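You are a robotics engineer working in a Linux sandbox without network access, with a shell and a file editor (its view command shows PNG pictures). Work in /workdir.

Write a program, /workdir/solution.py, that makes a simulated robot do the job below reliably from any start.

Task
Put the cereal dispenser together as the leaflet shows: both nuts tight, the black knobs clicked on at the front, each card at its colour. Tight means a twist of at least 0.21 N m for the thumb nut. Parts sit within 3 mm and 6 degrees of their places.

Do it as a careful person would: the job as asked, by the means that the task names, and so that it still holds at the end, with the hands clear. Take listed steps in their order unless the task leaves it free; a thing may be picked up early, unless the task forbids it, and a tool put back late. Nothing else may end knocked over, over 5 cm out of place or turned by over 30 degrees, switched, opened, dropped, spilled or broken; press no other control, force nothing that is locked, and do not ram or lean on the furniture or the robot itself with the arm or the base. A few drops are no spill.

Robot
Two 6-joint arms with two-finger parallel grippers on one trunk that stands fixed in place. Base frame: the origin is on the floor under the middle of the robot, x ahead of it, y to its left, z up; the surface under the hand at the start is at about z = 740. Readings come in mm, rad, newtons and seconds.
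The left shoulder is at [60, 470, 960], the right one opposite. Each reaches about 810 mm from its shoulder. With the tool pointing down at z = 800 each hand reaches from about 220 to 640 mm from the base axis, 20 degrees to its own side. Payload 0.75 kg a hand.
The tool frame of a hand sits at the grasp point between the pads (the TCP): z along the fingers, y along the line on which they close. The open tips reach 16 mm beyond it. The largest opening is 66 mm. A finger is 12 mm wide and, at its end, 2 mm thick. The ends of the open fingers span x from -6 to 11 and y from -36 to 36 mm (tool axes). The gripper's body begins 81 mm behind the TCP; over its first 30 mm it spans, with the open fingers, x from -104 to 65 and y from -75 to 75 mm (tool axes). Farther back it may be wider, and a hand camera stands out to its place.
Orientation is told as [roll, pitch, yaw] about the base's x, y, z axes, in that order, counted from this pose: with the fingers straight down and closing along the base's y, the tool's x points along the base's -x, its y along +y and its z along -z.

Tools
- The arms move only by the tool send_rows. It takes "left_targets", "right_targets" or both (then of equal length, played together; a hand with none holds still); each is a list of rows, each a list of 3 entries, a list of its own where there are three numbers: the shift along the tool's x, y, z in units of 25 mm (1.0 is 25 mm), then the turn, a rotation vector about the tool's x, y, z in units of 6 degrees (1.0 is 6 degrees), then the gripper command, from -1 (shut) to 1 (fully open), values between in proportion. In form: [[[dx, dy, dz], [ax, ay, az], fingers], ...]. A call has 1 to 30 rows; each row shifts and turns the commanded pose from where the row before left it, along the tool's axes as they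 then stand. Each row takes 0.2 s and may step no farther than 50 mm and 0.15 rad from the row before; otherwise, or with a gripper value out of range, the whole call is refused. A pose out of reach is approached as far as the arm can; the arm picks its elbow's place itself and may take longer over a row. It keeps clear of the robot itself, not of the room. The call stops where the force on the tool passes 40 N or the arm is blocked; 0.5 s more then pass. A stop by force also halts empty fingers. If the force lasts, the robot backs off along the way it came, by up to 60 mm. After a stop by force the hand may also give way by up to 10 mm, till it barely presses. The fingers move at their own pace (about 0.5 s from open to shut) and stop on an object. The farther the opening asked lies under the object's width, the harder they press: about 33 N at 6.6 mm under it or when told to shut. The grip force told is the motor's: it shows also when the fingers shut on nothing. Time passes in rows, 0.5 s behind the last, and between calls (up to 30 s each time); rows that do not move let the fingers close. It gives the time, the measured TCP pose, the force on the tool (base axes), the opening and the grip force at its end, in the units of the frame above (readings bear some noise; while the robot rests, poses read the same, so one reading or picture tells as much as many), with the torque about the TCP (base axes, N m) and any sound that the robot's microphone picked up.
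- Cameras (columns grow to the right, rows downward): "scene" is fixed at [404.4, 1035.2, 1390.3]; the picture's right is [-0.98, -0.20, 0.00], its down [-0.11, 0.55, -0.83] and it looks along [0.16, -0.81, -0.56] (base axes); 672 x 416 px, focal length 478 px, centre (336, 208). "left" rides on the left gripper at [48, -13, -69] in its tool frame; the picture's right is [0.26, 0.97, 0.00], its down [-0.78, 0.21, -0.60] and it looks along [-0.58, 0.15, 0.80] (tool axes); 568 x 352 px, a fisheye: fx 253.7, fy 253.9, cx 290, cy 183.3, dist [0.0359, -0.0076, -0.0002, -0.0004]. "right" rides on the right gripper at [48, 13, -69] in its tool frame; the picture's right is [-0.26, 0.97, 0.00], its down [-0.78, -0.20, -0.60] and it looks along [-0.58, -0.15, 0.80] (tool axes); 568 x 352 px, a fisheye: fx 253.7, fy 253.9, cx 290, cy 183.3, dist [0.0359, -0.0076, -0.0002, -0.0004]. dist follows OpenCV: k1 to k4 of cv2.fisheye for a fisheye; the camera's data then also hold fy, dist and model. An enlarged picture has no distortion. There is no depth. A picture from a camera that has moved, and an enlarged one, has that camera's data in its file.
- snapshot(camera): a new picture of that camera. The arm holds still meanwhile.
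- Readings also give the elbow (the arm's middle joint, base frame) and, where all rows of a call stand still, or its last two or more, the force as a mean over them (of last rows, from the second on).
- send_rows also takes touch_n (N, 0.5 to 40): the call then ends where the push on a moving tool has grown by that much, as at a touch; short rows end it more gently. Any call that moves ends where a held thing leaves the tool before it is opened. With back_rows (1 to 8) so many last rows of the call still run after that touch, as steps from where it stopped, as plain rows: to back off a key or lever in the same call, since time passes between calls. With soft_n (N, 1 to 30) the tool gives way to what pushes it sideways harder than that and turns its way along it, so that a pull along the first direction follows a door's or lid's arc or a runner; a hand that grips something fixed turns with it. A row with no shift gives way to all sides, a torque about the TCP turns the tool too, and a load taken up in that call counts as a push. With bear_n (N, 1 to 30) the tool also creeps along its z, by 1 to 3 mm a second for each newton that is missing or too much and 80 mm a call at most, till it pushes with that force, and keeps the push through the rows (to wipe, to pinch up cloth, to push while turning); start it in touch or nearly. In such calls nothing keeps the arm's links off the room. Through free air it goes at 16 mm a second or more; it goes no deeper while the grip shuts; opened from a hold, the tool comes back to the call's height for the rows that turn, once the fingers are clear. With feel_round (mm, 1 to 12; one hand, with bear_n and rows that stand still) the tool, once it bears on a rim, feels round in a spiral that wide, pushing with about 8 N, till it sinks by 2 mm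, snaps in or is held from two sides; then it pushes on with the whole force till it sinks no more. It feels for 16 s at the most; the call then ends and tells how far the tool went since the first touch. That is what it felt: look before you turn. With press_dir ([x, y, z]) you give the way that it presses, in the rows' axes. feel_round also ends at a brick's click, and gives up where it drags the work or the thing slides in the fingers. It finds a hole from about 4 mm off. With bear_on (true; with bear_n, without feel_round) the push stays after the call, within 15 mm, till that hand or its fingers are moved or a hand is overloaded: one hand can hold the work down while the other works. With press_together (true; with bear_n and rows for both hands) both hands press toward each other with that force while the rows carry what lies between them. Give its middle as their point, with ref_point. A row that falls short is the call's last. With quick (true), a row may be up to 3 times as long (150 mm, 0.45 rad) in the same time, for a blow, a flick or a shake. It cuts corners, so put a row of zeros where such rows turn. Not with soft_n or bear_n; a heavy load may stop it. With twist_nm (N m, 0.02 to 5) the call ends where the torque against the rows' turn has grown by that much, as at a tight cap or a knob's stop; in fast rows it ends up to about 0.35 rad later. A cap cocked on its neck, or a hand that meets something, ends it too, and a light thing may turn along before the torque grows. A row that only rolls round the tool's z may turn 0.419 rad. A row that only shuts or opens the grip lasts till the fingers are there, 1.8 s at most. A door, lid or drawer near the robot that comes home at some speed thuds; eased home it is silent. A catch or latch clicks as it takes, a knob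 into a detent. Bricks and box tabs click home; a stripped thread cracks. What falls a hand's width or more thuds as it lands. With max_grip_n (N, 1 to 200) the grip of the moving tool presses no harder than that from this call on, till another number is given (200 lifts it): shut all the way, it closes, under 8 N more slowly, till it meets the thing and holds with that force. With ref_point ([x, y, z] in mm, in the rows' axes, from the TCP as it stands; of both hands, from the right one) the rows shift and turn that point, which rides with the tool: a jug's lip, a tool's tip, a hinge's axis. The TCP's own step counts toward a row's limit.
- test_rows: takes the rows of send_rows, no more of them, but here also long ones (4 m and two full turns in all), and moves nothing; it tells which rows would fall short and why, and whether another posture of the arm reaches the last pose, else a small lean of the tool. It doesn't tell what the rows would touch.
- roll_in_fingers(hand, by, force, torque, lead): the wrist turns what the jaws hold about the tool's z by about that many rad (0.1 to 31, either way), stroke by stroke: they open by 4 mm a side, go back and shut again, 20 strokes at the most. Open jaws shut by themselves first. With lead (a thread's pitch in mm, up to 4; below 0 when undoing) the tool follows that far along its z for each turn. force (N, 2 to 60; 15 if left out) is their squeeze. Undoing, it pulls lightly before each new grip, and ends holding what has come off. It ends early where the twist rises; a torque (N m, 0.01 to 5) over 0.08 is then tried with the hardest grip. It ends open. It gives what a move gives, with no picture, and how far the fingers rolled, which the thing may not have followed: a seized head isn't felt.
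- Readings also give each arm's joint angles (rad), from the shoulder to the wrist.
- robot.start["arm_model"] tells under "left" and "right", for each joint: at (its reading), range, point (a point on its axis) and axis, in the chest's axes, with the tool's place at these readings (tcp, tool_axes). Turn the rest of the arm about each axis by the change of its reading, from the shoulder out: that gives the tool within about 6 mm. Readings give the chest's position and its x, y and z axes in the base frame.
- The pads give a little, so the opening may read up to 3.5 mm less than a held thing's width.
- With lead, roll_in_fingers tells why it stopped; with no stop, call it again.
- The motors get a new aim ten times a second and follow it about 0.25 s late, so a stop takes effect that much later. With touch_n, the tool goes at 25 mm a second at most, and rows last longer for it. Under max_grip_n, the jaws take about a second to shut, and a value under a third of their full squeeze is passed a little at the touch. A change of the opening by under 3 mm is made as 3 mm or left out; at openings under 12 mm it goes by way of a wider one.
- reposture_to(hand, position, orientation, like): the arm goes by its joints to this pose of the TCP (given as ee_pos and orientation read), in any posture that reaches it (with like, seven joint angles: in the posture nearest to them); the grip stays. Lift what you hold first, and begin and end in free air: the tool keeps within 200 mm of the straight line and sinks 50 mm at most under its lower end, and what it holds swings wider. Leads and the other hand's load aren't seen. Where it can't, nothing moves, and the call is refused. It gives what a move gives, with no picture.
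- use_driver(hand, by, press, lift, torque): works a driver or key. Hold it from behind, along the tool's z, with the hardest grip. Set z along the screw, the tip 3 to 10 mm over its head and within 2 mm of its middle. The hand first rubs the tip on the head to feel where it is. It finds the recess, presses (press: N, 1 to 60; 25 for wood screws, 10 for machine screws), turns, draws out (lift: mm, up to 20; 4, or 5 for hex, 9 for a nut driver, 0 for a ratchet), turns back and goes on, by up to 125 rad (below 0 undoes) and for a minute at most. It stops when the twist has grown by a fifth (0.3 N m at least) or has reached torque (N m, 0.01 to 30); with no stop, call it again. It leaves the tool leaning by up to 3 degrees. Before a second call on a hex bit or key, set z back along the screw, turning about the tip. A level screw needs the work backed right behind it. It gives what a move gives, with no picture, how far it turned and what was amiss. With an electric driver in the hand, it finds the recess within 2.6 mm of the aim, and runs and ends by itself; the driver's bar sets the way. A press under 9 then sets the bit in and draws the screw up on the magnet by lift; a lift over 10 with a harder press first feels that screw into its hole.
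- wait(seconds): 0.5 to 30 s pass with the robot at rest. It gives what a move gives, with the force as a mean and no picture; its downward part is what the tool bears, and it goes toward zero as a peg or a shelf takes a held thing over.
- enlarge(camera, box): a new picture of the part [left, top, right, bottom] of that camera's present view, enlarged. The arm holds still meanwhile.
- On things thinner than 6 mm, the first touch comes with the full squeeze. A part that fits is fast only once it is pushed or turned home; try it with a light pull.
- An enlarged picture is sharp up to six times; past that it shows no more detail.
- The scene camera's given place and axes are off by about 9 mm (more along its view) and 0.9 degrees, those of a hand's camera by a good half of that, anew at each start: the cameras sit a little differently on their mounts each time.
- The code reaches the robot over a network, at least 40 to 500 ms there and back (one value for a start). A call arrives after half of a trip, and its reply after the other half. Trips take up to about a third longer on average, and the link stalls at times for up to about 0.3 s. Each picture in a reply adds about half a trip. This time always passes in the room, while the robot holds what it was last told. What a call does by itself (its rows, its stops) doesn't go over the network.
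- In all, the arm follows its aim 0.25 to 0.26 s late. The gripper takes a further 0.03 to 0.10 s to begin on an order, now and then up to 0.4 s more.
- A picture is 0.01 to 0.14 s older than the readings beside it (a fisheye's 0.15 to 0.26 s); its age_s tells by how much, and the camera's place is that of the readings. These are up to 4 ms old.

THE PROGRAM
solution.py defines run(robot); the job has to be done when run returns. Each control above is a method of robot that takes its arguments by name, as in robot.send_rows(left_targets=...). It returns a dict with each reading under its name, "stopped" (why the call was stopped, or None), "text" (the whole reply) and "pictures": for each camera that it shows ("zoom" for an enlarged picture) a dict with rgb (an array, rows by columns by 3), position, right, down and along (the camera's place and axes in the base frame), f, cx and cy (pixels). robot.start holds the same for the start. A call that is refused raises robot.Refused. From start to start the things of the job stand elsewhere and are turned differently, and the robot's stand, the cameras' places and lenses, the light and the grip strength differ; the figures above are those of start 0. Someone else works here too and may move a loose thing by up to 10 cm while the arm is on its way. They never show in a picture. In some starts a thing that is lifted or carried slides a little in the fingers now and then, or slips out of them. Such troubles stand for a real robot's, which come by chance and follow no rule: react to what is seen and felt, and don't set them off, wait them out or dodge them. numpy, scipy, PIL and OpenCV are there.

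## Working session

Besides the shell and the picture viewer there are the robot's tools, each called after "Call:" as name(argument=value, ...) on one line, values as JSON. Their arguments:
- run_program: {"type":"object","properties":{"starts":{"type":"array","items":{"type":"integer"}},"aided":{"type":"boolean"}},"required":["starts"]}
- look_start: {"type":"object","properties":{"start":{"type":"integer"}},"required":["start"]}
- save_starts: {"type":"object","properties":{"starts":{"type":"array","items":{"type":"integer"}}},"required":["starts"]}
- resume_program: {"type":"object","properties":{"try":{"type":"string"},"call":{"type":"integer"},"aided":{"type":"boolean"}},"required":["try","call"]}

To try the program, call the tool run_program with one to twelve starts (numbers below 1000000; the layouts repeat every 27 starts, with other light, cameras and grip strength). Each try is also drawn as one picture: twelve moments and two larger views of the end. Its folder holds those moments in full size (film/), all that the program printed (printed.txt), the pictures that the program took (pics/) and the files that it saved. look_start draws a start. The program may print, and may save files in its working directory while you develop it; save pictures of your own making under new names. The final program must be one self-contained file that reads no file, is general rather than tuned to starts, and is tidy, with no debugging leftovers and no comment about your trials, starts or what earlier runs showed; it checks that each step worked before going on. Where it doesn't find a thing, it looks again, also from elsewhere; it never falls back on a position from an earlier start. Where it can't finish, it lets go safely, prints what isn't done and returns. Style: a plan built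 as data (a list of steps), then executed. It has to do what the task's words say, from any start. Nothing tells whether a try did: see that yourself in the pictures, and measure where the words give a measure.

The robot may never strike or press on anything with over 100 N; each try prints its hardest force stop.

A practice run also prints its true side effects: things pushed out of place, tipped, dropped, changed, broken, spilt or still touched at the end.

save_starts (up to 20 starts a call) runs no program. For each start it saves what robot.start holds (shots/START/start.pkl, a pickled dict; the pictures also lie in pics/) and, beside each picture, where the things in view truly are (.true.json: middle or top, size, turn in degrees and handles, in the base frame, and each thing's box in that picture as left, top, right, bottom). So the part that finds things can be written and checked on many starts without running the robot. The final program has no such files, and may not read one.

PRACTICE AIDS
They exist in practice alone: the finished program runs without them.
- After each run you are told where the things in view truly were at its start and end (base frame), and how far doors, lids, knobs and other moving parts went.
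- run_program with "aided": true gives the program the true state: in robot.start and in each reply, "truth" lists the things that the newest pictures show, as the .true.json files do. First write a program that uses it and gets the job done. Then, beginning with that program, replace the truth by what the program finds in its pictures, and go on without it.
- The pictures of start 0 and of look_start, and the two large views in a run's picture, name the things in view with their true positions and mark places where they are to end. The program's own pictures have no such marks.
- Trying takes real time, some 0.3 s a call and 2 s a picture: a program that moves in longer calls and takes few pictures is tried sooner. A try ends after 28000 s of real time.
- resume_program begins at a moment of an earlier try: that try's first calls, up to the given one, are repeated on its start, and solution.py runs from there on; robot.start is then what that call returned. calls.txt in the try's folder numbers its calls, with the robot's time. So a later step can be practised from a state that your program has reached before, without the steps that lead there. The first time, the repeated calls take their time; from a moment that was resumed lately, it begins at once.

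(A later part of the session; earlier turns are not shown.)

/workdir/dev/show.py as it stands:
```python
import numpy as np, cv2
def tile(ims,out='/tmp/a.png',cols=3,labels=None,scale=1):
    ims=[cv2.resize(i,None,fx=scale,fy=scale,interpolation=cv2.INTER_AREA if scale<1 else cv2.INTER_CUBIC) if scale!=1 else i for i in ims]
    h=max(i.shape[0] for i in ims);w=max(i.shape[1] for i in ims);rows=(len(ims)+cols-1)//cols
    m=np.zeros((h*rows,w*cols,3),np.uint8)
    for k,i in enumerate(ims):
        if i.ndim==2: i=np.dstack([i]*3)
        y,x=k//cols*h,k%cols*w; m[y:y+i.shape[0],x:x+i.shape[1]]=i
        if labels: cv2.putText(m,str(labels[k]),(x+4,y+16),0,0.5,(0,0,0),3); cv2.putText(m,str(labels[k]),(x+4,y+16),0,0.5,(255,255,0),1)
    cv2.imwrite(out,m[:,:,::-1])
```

Call:
run_program(starts=[14,8], aided=true)

```text
start 14: the program ran to its end; ended at 210 s after 128 calls; force stops 0; side effects: none; picture: runs/008_start14/film.png
truly, at the start (base frame, mm): cereal stand middle [607.0, -53.0, 806.0], turned -87.0 degrees; crumb pan middle [353.0, -41.0, 749.0], turned -91.0 degrees; bridge board middle [462.0, -73.0, 746.0], turned -98.0 degrees; cereal chute middle [395.0, 325.0, 782.0], turned -118.0 degrees; paddle wheel middle [424.0, 144.0, 760.0], turned -58.0 degrees; cereal hopper middle [638.0, 164.0, 789.0], turned -95.0 degrees; hopper lid middle [644.0, 313.0, 756.0], turned -124.0 degrees; cereal chute middle [750.0, -190.0, 782.0], turned 26.0 degrees; paddle wheel middle [515.0, -351.0, 760.0], turned -81.0 degrees; cereal hopper middle [640.0, -330.0, 789.0], turned -106.0 degrees; hopper lid middle [666.0, -501.0, 756.0], turned 163.0 degrees; name card middle [449.0, -442.0, 766.0], turned -86.0 degrees; name card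 middle [497.0, -439.0, 766.0], turned -86.0 degrees; thumb nut middle [425.0, 220.0, 747.0], turned 88.0 degrees; wheel knob middle [504.0, 242.0, 751.0], turned -80.0 degrees; thumb nut middle [370.0, -210.0, 747.0], turned -72.0 degrees
truly, at the end (base frame, mm): cereal stand middle [607.0, -53.0, 806.0], turned -87.0 degrees; crumb pan middle [353.0, -41.0, 749.0], turned -91.0 degrees; bridge board middle [462.0, -73.0, 746.0], turned -98.0 degrees; cereal chute middle [395.0, 325.0, 782.0], turned -118.0 degrees; paddle wheel middle [424.0, 144.0, 760.0], turned -58.0 degrees; cereal hopper middle [638.0, 164.0, 789.0], turned -95.0 degrees; hopper lid middle [644.0, 313.0, 756.0], turned -124.0 degrees; cereal chute middle [750.0, -190.0, 782.0], turned 26.0 degrees; paddle wheel middle [515.0, -351.0, 760.0], turned -81.0 degrees; cereal hopper middle [640.0, -330.0, 789.0], turned -106.0 degrees; hopper lid middle [666.0, -501.0, 756.0], turned 163.0 degrees; name card middle [449.0, -442.0, 766.0], turned -86.0 degrees; name card middle [497.0, -439.0, 766.0], turned -86.0 degrees; thumb nut middle [425.0, 220.0, 747.0], turned 88.0 degrees; wheel knob middle [504.0, 242.0, 751.0], turned -80.0 degrees; thumb nut middle [370.0, -210.0, 747.0], turned -72.0 degrees

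start 8: the program ran to its end; ended at 161 s after 126 calls; force stops 0; side effects: none; picture: runs/008_start8/film.png
truly, at the start (base frame, mm): cereal stand middle [573.0, -50.0, 806.0], turned -86.0 degrees; crumb pan middle [312.0, -59.0, 749.0], turned -83.0 degrees; bridge board middle [418.0, -104.0, 746.0], turned -96.0 degrees; cereal chute middle [338.0, 222.0, 782.0], turned 165.0 degrees; paddle wheel middle [427.0, 102.0, 760.0], turned -75.0 degrees; cereal hopper middle [569.0, 184.0, 789.0], turned -4.0 degrees; hopper lid middle [485.0, 370.0, 756.0], turned 141.0 degrees; cereal chute middle [542.0, -318.0, 782.0], turned 88.0 degrees; paddle wheel middle [378.0, -297.0, 760.0], turned -102.0 degrees; cereal hopper middle [649.0, -290.0, 789.0], turned 159.0 degrees; hopper lid middle [684.0, -454.0, 756.0], turned 98.0 degrees; name card middle [472.0, -424.0, 766.0], turned -94.0 degrees; name card middle [520.0, -427.0, 766.0], turned -94.0 degrees; thumb nut middle [325.0, 80.0, 747.0], turned -82.0 degrees; wheel knob middle [459.0, 201.0, 751.0], turned 60.0 degrees; thumb nut middle [320.0, -212.0, 747.0], turned -104.0 degrees
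truly, at the end (base frame, mm): cereal stand middle [573.0, -50.0, 806.0], turned -86.0 degrees; crumb pan middle [312.0, -59.0, 749.0], turned -83.0 degrees; bridge board middle [418.0, -104.0, 746.0], turned -96.0 degrees; cereal chute middle [338.0, 222.0, 782.0], turned 165.0 degrees; paddle wheel middle [427.0, 102.0, 760.0], turned -75.0 degrees; cereal hopper middle [569.0, 184.0, 789.0], turned -4.0 degrees; hopper lid middle [485.0, 370.0, 756.0], turned 141.0 degrees; cereal chute middle [542.0, -318.0, 782.0], turned 88.0 degrees; paddle wheel middle [378.0, -297.0, 760.0], turned -102.0 degrees; cereal hopper middle [649.0, -290.0, 789.0], turned 159.0 degrees; hopper lid middle [684.0, -454.0, 756.0], turned 98.0 degrees; name card middle [472.0, -424.0, 766.0], turned -94.0 degrees; name card middle [520.0, -427.0, 766.0], turned -94.0 degrees; thumb nut middle [325.0, 80.0, 747.0], turned -82.0 degrees; wheel knob middle [459.0, 201.0, 751.0], turned 60.0 degrees; thumb nut middle [320.0, -212.0, 747.0], turned -104.0 degrees
```

```bash
cd /workdir; python3 - <<'EOF'
import sys; sys.path.insert(0,'dev')
from show import *; import pickle,collections
ims=[];lab=[];cnt=collections.Counter()
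for r in('008_start14','008_start8'):
    L,T=pickle.load(open(f'runs/{r}/log.pkl','rb'))
    for i,l in enumerate(L):
        if 'dist' not in l['pic'] and l['tag']!='fingers' and cnt[l['tag']]<{'thumb nut':3,'crumb pan':2,'cereal hopper':2,'cereal chute':2,'hopper lid':1,'cereal stand':2}[l['tag']]:
            cnt[l['tag']]+=1; ims.append(l['pic']['rgb'][::-1,::-1].copy()); lab.append(r[-2:]+':'+str(i))
tile(ims,'/tmp/a.png',4,lab,.8)
EOF
```

```text
(no output)
```

View /tmp/a.png

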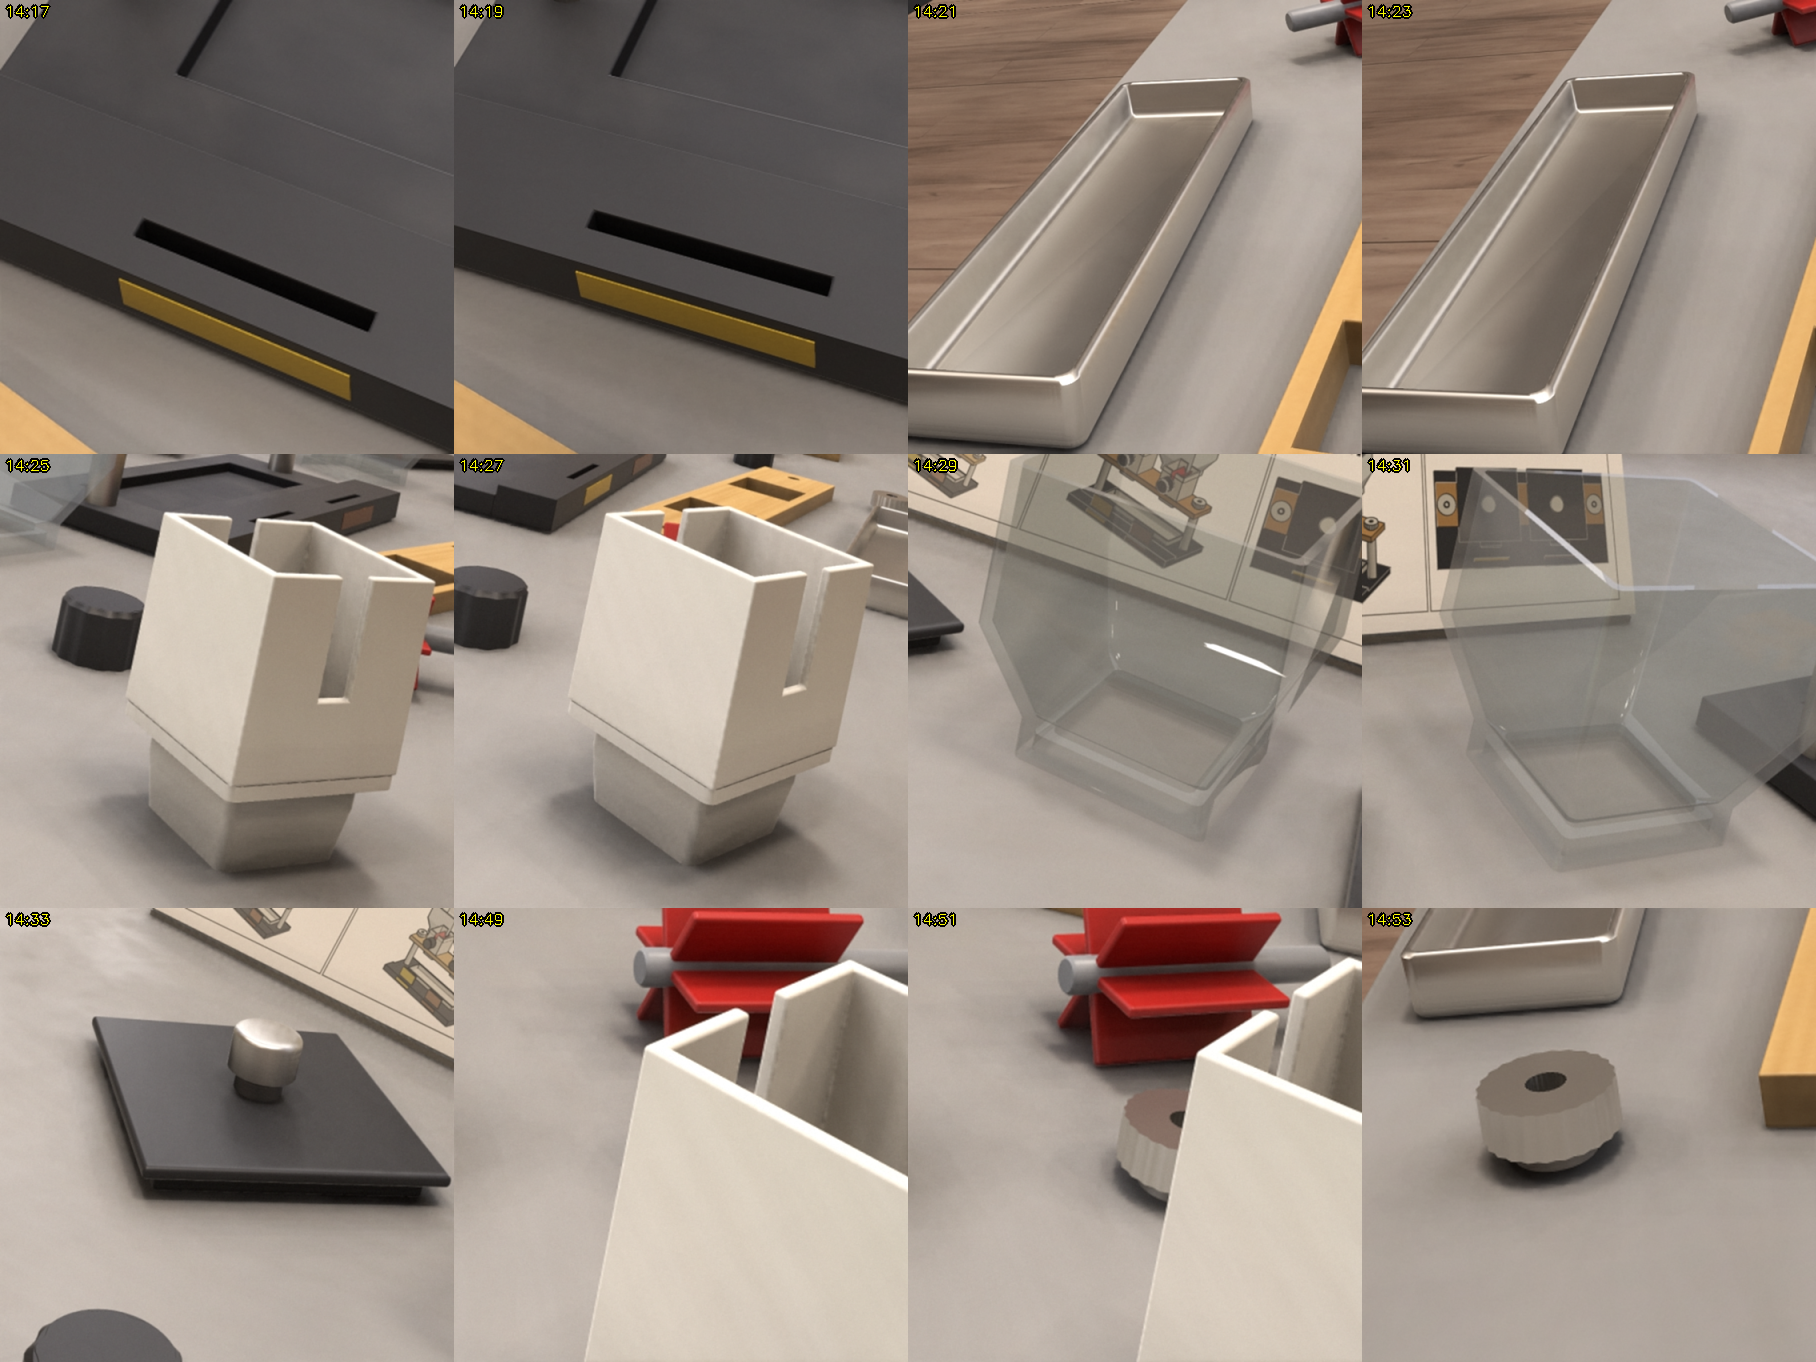

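```bash
cd /workdir && ls && ls src dev runs && cat src/a_geometry.py src/b_shapes.py
```

```text
dev
lay.py
mont.py
pics
runs
shots
solution.py
src
start0
dev:
__pycache__
base.py
calib.pkl
calib.py
calib2.py
lay.py
lib.py
meas.py
measure.py
pmodels.py
show.py

runs:
003_start0
004_start0
005_start12
005_start16
005_start2
005_start25
006_start25
007_start12
007_start25
007_start52
008_start14
008_start8

src:
a_geometry.py
b_shapes.py
d_vision.py
import itertools
import math
from dataclasses import dataclass

import cv2
import numpy as np
from scipy.spatial import ConvexHull
from scipy.spatial.transform import Rotation

cv2.setNumThreads(1)

# ------------------------------------------------------------------------------------------------
# Geometry. Lengths are in mm, angles in rad, poses are 4 x 4 matrices.
# ------------------------------------------------------------------------------------------------

TABLE = 740.0
DEG = math.pi / 180
UP = np.array([0.0, 0.0, 1.0])
norm = np.linalg.norm


def rx(a):
    c, s = math.cos(a), math.sin(a)
    return np.array([[1, 0, 0], [0, c, -s], [0, s, c]])


def ry(a):
    c, s = math.cos(a), math.sin(a)
    return np.array([[c, 0, s], [0, 1, 0], [-s, 0, c]])


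def rz(a):
    c, s = math.cos(a), math.sin(a)
    return np.array([[c, -s, 0], [s, c, 0], [0, 0, 1]])


def rot(vector):
    return cv2.Rodrigues(np.asarray(vector, float))[0]


def rotvec(R):
    return Rotation.from_matrix(R).as_rotvec()


def pose(p=(0, 0, 0), R=None):
    T = np.eye(4)
    T[:3, 3] = p
    if R is not None:
        T[:3, :3] = R
    return T


def inv(T):
    return pose(-T[:3, :3].T @ T[:3, 3], T[:3, :3].T)


def apply(T, points):
    return np.asarray(points, float) @ T[:3, :3].T + T[:3, 3]


def shifted(T, by):
    return pose(by) @ T


def on_table(x, y, yaw):
    return pose((x, y, TABLE), rz(yaw))


def yaw_of(T):
    return math.atan2(T[1, 0] - T[0, 1], T[0, 0] + T[1, 1])


def wrap(a, period=2 * math.pi):
    return (a + period / 2) % period - period / 2


def unit(v):
    return np.asarray(v, float) / (norm(v) + 1e-12)


def angle_between(a, b):
    return math.acos(min(1.0, max(-1.0, float(unit(a) @ unit(b)))))


def skew(v):
    return np.array([[0, -v[2], v[1]], [v[2], 0, -v[0]], [-v[1], v[0], 0]])


def motion(twist, pivot):
    """The rigid motion that turns by twist[3:] about the pivot and shifts by twist[:3]."""
    R = rot(twist[3:])
    return pose(pivot - R @ pivot + twist[:3], R)


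def twist_of(D, pivot):
    return np.r_[apply(D, pivot) - pivot, rotvec(D[:3, :3])]


def carry(T, pivot):
    """The matrix that takes a small twist in the axes of T to one about the pivot."""
    R = T[:3, :3]
    return np.block([[R, skew(T[:3, 3] - pivot) @ R], [np.zeros((3, 3)), R]])


def spread(T, shift, turn, pivot):
    """Covariance about the pivot for standard deviations (mm, degrees) given in the axes of T."""
    A = carry(T, pivot) * np.r_[np.broadcast_to(shift, 3), np.broadcast_to(turn, 3) * DEG]
    return A @ A.T


def blend(A, B, share):
    D = inv(A) @ B
    return A @ pose(D[:3, 3] * share, rot(rotvec(D[:3, :3]) * share))


def apart(A, B):
    return norm(A[:3, 3] - B[:3, 3]), norm(rotvec(A[:3, :3].T @ B[:3, :3]))
# ------------------------------------------------------------------------------------------------
# Shapes: the edges that a camera sees, and convex solids for hiding and for clearance.
# ------------------------------------------------------------------------------------------------


def rect(hx, hy, z, x=0.0, y=0.0):
    return np.array([[x + hx, y + hy, z], [x - hx, y + hy, z], [x - hx, y - hy, z], [x + hx, y - hy, z]], float)


def circle(centre, r, axis=UP, n=24):
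    u = unit(np.cross(axis, [0.0, 1.0, 0.0] if abs(axis[1]) < 0.9 else [1.0, 0.0, 0.0]))
    v = np.cross(axis, u)
    a = np.arange(n)[:, None] * 2 * math.pi / n
    return np.asarray(centre, float) + r * (np.cos(a) * u + np.sin(a) * v)


class Shape:
    FACES = 12

    def __init__(self, clear=False):
        self.clear = clear
        self.edges, self.rods, self.hulls, self.outline = [], [], [], []
        self._planes = None

    def line(self, a, b):
        self.edges.append((a, b))

    def loop(self, points, outline=False):
        sides = list(zip(points, np.roll(points, -1, 0)))
        self.edges += sides
        if outline:
            self.outline += sides

    def ring(self, centre, r, axis=UP, outline=False):
        self.loop(circle(centre, r * 1.006, axis), outline)

    def solid(self, *point_sets):
        self.hulls.append(np.vstack(point_sets))

    def block(self, x0, x1, y0, y1, z0, z1):
        self.solid(list(itertools.product((x0, x1), (y0, y1), (z0, z1))))

    def sides(self, low, high):
        self.edges += list(zip(low, high))

    def rod(self, a, b, r):
        a, b = np.array(a, float), np.array(b, float)
        self.rods.append((a, b, r))
        self.solid(circle(a, r, unit(b - a), 10), circle(b, r, unit(b - a), 10))

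    def frame(self, hx, hy, holes, z0, z1, y=0.0):
        """A plate with a row of holes (x, half length, y, half width) through it."""
        ends = [-hx] + [e for h in holes for e in (h[0] - h[1], h[0] + h[1])] + [hx]
        for x0, x1 in zip(ends[::2], ends[1::2]):
            self.block(x0, x1, y - hy, y + hy, z0, z1)
        self.block(-hx, hx, y - hy, holes[0][2] - holes[0][3], z0, z1)
        self.block(-hx, hx, holes[0][2] + holes[0][3], y + hy, z0, z1)

    def segments(self, eye):
        """All edges as (n, 2, 3), with the outlines of the rods as seen from the eye."""
        found = list(self.edges)
        for a, b, r in self.rods:
            axis = unit(b - a)
            out = eye - a - axis * ((eye - a) @ axis)
            c = min(0.999, r / (norm(out) + 1e-9))
            for s in (-1, 1):
                offset = r * (c * unit(out) + s * math.sqrt(1 - c * c) * np.cross(axis, unit(out)))
                found.append((a + offset, b + offset))
        return np.array(found, float).reshape(-1, 2, 3)

    @property
    def planes(self):
        """(solids, faces, 4): a point is inside a solid where all of n . x + d are negative."""
        if self._planes is None:
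            faces = [np.unique(ConvexHull(h).equations.round(4), axis=0) for h in self.hulls]
            most = max(len(f) for f in faces)
            self._planes = np.array([np.vstack([f] + [f[:1]] * (most - len(f))) for f in faces], np.float32)
            self.corners = np.vstack(self.hulls)
            self.low, self.high = self.corners.min(0), self.corners.max(0)
            self.middle, self.radius = (self.low + self.high) / 2, norm(self.high - self.low) / 2
        return self._planes

    def hides(self, eye, points, margin):
        """Which points lie behind or in a solid that is grown by the margin."""
        planes = self.planes
        rays = points - eye
        length = norm(rays, axis=1)
        along = np.clip(rays @ (self.middle - eye) / length ** 2, 0, 1)
        near = norm(eye + rays * along[:, None] - self.middle, axis=1) < self.radius + abs(margin)
        hidden = np.zeros(len(points), bool)
        if near.any():
            start = (planes[..., :3] @ eye + planes[..., 3] - margin).astype(np.float32)[..., None]
            rate = planes[..., :3] @ rays[near].T.astype(np.float32) + np.float32(1e-9)
            cross = -start / rate
            enter = np.where(rate < 0, cross, 0).max(1)
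            leave = np.where(rate > 0, cross, 1).min(1)
            hidden[near] = ((enter < leave) & (enter < 1) & (leave > 0)).any(0)
        return hidden

    def distance(self, points):
        """A lower bound of each point's distance from the solids, negative inside."""
        planes = self.planes
        return (planes[..., :3] @ points.T.astype(np.float32) + planes[..., 3:]).max(1).min(0)
```

```bash
cd /workdir && cat src/d_vision.py
```

```text
# ------------------------------------------------------------------------------------------------
# Vision: find shapes on the table, and fit their edges to pictures.
# ------------------------------------------------------------------------------------------------


class View:
    """A picture with its camera's pose T. Blinds are (shape, pose in the camera's frame)."""

    def __init__(self, picture, T=None, blinds=()):
        self.picture, self.blinds = picture, list(blinds)
        self.rgb = np.ascontiguousarray(picture["rgb"])
        self.height, self.width = self.rgb.shape[:2]
        u, _, v = np.linalg.svd(np.array([picture[k] for k in ("right", "down", "along")]).T)
        self.told = pose(picture["position"], u @ v)
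        self.T = self.told if T is None else T
        self.f, self.fisheye = float(picture["f"]), picture.get("model") == "fisheye"
        self.levels = {}

    def tones(self, level=0):
        """The picture on a scale that lifts dark tones, smoothed for steps of 2 ** level pixels."""
        if level not in self.levels:
            if level == 0:
                self.levels[0] = cv2.GaussianBlur(np.log(self.rgb.astype(np.float32) + 22), (0, 0), 0.7)
            else:
                self.levels[level] = cv2.GaussianBlur(self.tones(), (0, 0), 0.5 * 2 ** level)
        return self.levels[level]

    def project(self, points):
        c = (np.asarray(points, float) - self.T[:3, 3]) @ self.T[:3, :3]
        p = self.picture
        if self.fisheye:
            r = np.hypot(c[..., 0], c[..., 1]) + 1e-9
            t = np.arctan2(r, c[..., 2])
            k = p["dist"]
            s = t * (1 + t * t * (k[0] + t * t * (k[1] + t * t * (k[2] + t * t * k[3])))) / r
            s = np.where(t < 1.06, s, 1e3)
            return np.stack([p["f"] * s * c[..., 0] + p["cx"], p["fy"] * s * c[..., 1] + p["cy"]], -1) - PIXEL
        z = np.maximum(c[..., 2], 1e-3)
        return np.stack([self.f * c[..., 0] / z + p["cx"], self.f * c[..., 1] / z + p["cy"]], -1)

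    def inside(self, uv, border=3):
        return ((uv[..., 0] > border) & (uv[..., 0] < self.width - 1 - border)
                & (uv[..., 1] > border) & (uv[..., 1] < self.height - 1 - border))

    def sees(self, points, own=(), others=()):
        """Which points are in the picture and not hidden by these (shape, pose) pairs."""
        seen = self.inside(self.project(points))
        blinds = [(shape, self.T @ T, 1.5) for shape, T in self.blinds]
        for shape, T, margin in [(*o, -0.35) for o in own] + blinds + [(*o, 0.8) for o in others]:
            if seen.any() and not shape.clear:
                back = inv(T)
                seen[seen] = ~shape.hides(apply(back, self.T[:3, 3]), apply(back, points[seen]), margin)
        return seen

    def read(self, image, uv):
        flat = np.clip(uv, -1e4, 1e4).reshape(-1, uv.shape[-2], 2).astype(np.float32)
        got = cv2.remap(image, flat, None, cv2.INTER_LINEAR, borderMode=cv2.BORDER_REPLICATE)
        return got.reshape(uv.shape[:-1] + image.shape[2:])

    def colour(self, points, others=()):
        """The median colour at those of the points that can be seen, or None."""
        points = points[self.sees(points, others=others)]
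        return np.median(self.read(self.rgb, self.project(points)), 0) if len(points) else None

    def edge_points(self, bodies, others, most):
        """Points spread evenly over the visible edges, with the edges' directions."""
        eye = self.T[:3, 3]
        ends = np.concatenate([apply(T, shape.segments(apply(inv(T), eye))) for shape, T in bodies])
        steps = np.linspace(0, 1, 9)[None, :, None]
        fine = ends[:, :1] + (ends[:, 1:] - ends[:, :1]) * steps
        uv = self.project(fine)
        pixels = np.minimum(norm(np.diff(uv, axis=1), axis=2), 300)
        pixels *= self.inside(uv[:, 1:], -60) | self.inside(uv[:, :-1], -60)
        total = np.cumsum(pixels.ravel())
        if total[-1] < 30:
            return np.zeros((0, 3)), np.zeros((0, 3))
        marks = np.arange(1.5, total[-1], max(3.0, total[-1] / most))
        piece = np.searchsorted(total, marks)
        share = 1 - (total[piece] - marks) / pixels.ravel()[piece]
        edge = piece // 8
        way = ends[edge, 1] - ends[edge, 0]
        points = ends[edge, 0] + way * ((piece % 8 + share) / 8)[:, None]
        seen = self.sees(points, bodies, others)
        return points[seen], (way / norm(way, axis=1, keepdims=True))[seen]

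    def gauge(self, points, ways, pivot):
        """Pixels, edge normals, and how far each point moves along its normal with a twist."""
        uv = self.project(points)
        slope = np.stack([self.project(points + 0.05 * e) - uv for e in np.eye(3)], 2) / 0.05
        tangent = np.einsum("nij,nj->ni", slope, ways)
        tangent /= norm(tangent, axis=1, keepdims=True) + 1e-9
        normal = tangent[:, ::-1] * [1, -1]
        pull = np.clip(np.einsum("ni,nij->nj", normal, slope), -60, 60)
        return uv, normal, np.c_[pull, np.cross(points - pivot, pull)]

    def crossings(self, uv, normal, reach, level, keep=5):
        """The strongest picture edges along each normal: their offsets (pixels) and strengths."""
        step = 2 ** level
        k = np.arange(-reach - 2, reach + 3) * step
        tangent = normal[:, ::-1] * [-1, 1]
        line = uv[:, None] + k[None, :, None] * normal[:, None]
        rows = [self.read(self.tones(level), line + s * step * tangent[:, None]) for s in (-2, -1, 0, 1, 2)]
        mean = sum(rows) / 5
        across = norm(mean[:, 2:] - mean[:, :-2], axis=2)
        lengthwise = norm(rows[4] + rows[3] - rows[1] - rows[0], axis=2)[:, 1:-1] / 3
        a, b, c = across[:, :-2], across[:, 1:-1], across[:, 2:]
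        backdrop = cv2.blur(across, (11, 1))[:, 1:-1]
        power = np.maximum(0, np.minimum(b - 1.6 * lengthwise[:, 1:-1], 2 * (b - 0.8 * backdrop)) - 0.004)
        strength = power / (power + 0.03) * ((b > a) & (b >= c) & self.inside(line[:, 2:-2], 1))
        offset = k[2:-2] + step * np.clip((a - c) / (2 * (a - 2 * b + c) - 1e-9), -0.5, 0.5)
        best = np.argsort(-strength, axis=1)[:, :keep]
        return np.take_along_axis(offset, best, 1), np.take_along_axis(strength, best, 1)


PIXEL = 0.5


@dataclass
class Fit:
    move: np.ndarray        # the rigid motion that lays the bodies onto the pictures
    info: np.ndarray        # what the pictures alone tell about a twist about the pivot
    twist: np.ndarray       # the twist that the pictures alone ask for, times info
    match: float            # mean strength of the picture edges right under the model's edges
    count: int              # how many edge points were looked at


def fit(views, bodies, pivot, cov, others=(), most=700, starts=24):
    """Move the bodies (shape, pose) as one, within the covariance, onto the pictures' edges."""
    rng = np.random.default_rng(1)
    values, vectors = np.linalg.eigh(cov)
    root = vectors * np.sqrt(np.maximum(values, 1e-12))
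    z = np.zeros(6)
    scale = 1.0
    for stage in range(4):
        move = motion(root @ z, pivot)
        placed = [(shape, move @ T) for shape, T in bodies]
        parts = []
        for view in views:
            points, ways = view.edge_points(placed, others, most if stage else most * 2 // 3)
            if len(points) < 6:
                continue
            uv, normal, J = view.gauge(points, ways, apply(move, pivot))
            doubt = scale * float(np.percentile(norm(J @ root, axis=1), 70))
            wanted = 2.8 * doubt + 3 if stage < 2 else 5
            level = int(np.clip(math.ceil(math.log2(wanted / 30)), 0, 3))
            offset, strength = view.crossings(uv, normal, int(min(40, wanted / 2 ** level + 2)), level)
            blur = np.hypot(0.8 * 2 ** level, 0.22 * norm(J[:, :3], axis=1))
            parts.append((J, offset, strength, blur, np.full(len(J), doubt)))
        if not parts:
            return Fit(np.eye(4), np.zeros((6, 6)), np.zeros(6), 0.0, 0)
        J, offset, strength, blur, doubt = (np.concatenate(p) for p in zip(*parts))
        G = J @ root
        share = min(0.25, 60 / len(J))

        def assign(steps, width):
            miss = (offset - (steps @ G.T)[..., None]).astype(np.float32)
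            return miss, strength * np.exp(-0.5 * (miss / width[:, None].astype(np.float32)) ** 2)

        def worth(steps, width):
            return share * assign(steps, width)[1].max(2).sum(1) - 0.25 * ((steps + z) ** 2).sum(1)

        steps = np.zeros((1, 6))
        widths = [1.6 * blur, blur, blur, blur]
        if stage < 2:
            wide = np.maximum(0.3 * doubt, 1.5 * blur)
            trials = rng.normal(size=(12 * starts, 6)) * scale * rng.uniform(0.4, 1.3, (12 * starts, 1))
            steps = np.vstack([steps, trials[np.argsort(-worth(trials, wide))[:starts >> stage]]])
            widths = [wide ** (1 - t) * blur ** t for t in (0, 0, 0.2, 0.4, 0.6, 0.8, 1, 1)]
        for width in widths:
            miss, near = assign(steps, width)
            near = near ** 2
            total = near.sum(2)
            pull = (near * miss).sum(2) / (total + 1e-9)
            weight = share * total / (total + 0.05) / width ** 2
            H = np.einsum("mn,ni,nj->mij", weight, G, G, optimize=True) + np.eye(6)
            steps = steps + 1.3 * np.linalg.solve(H, ((weight * pull) @ G - steps - z)[..., None])[..., 0]
        best = steps[np.argmax(worth(steps, blur))]
        z = z + best
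        scale *= 0.35
    info = (J.T * weight[0]) @ J
    twist = root @ z
    match = float(assign(best[None], blur)[1].max(2).mean())
    return Fit(motion(twist, pivot), info, info @ twist + np.linalg.pinv(root.T) @ z, match, len(J))


def edge_field(views, xs, ys, z):
    """Edges on the level plane at height z, as strength times exp(2i direction), and where seen."""
    grid = np.stack([*np.meshgrid(xs, ys), np.full((len(ys), len(xs)), z)], -1)
    field, seen = np.zeros(grid.shape[:2], np.complex64), np.zeros(grid.shape[:2], np.float32)
    for view in views:
        uv = view.project(grid)
        valid = view.inside(uv)
        if valid.sum() < 50:
            continue
        for shape, T in view.blinds:
            back = inv(view.T @ T)
            coarse = grid[::4, ::4]
            hidden = shape.hides(apply(back, view.T[:3, 3]), apply(back, coarse.reshape(-1, 3)), 2.0)
            hidden = cv2.dilate(hidden.reshape(coarse.shape[:2]).astype(np.uint8), np.ones((2, 2), np.uint8))
            valid &= ~np.kron(hidden, np.ones((4, 4), np.uint8))[:len(ys), :len(xs)].astype(bool)
        pixels = (xs[1] - xs[0]) * view.f / norm(grid[len(ys) // 2, len(xs) // 2] - view.T[:3, 3])
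        image = view.read(view.tones(int(np.clip(round(math.log2(pixels)), 0, 2))), uv)
        slope = (cv2.Sobel(image, cv2.CV_32F, 1, 0) + 1j * cv2.Sobel(image, cv2.CV_32F, 0, 1)) / 4
        square = (slope * slope).sum(2)
        size = np.sqrt(np.abs(square))
        power = np.maximum(0, size - 0.9 * cv2.blur(size, (7, 7)) - 0.002)
        field += valid * square / (size * size + 1e-9) * power / (power + 0.02)
        seen += valid
    field /= np.maximum(seen, 1)
    return np.dstack([field.real, field.imag]).astype(np.float32), seen > 0


def search(views, shape, window, period, count, cell=2.0):
    """The likeliest upright poses of the shape on the table within (x0, x1, y0, y1), best first."""
    ends = np.array(shape.outline, float)
    reach = norm(ends[..., :2], axis=2).max()
    pad = int(reach / cell) + 2
    xs = np.arange(window[0] - pad * cell, window[1] + pad * cell, cell)
    ys = np.arange(window[2] - pad * cell, window[3] + pad * cell, cell)
    length = norm(ends[:, 1] - ends[:, 0], axis=1)
    marks = np.linspace(0, length.sum(), 90, endpoint=False) + length.sum() / 180
    edge = np.searchsorted(np.cumsum(length), marks)
    way = (ends[edge, 1] - ends[edge, 0]) / length[edge, None]
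    points = ends[edge, 1] - way * (np.cumsum(length)[edge] - marks)[:, None]
    heights = points[:, 2].round()
    fields = {}
    for z in np.unique(heights):
        field = cv2.GaussianBlur(edge_field(views, xs, ys, TABLE + z)[0], (0, 0), 0.9)
        fields[z] = [np.ascontiguousarray(field[..., k]) for k in (0, 1)]
    rows, columns = len(ys) - 2 * pad, len(xs) - 2 * pad
    best, best_yaw = np.full((rows, columns), -1e9, np.float32), np.zeros((rows, columns), np.float32)
    turns = max(1, math.ceil(period * reach / (2.6 * cell)))
    for yaw in np.arange(turns) * period / turns:
        total = np.zeros((rows, columns), np.float32)
        cells = np.rint(points @ rz(yaw).T / cell).astype(int) + pad
        phase = 2 * (np.arctan2(way[:, 1], way[:, 0]) + yaw) + math.pi
        for (i, j, _), z, a in zip(cells, heights, phase):
            for part, factor in zip(fields[z], (math.cos(a), math.sin(a))):
                cv2.scaleAdd(part[j:j + rows, i:i + columns], factor, total, total)
        best_yaw[total > best] = yaw
        best = np.maximum(best, total)
    found = []
    for _ in range(count):
        j, i = np.unravel_index(np.argmax(best), best.shape)
        found.append((float(best[j, i]) / len(points), on_table(xs[i + pad], ys[j + pad], float(best_yaw[j, i]))))
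        cv2.circle(best, (int(i), int(j)), int(max(6, 0.3 * reach) / cell), -1e9, -1)
    return found
```

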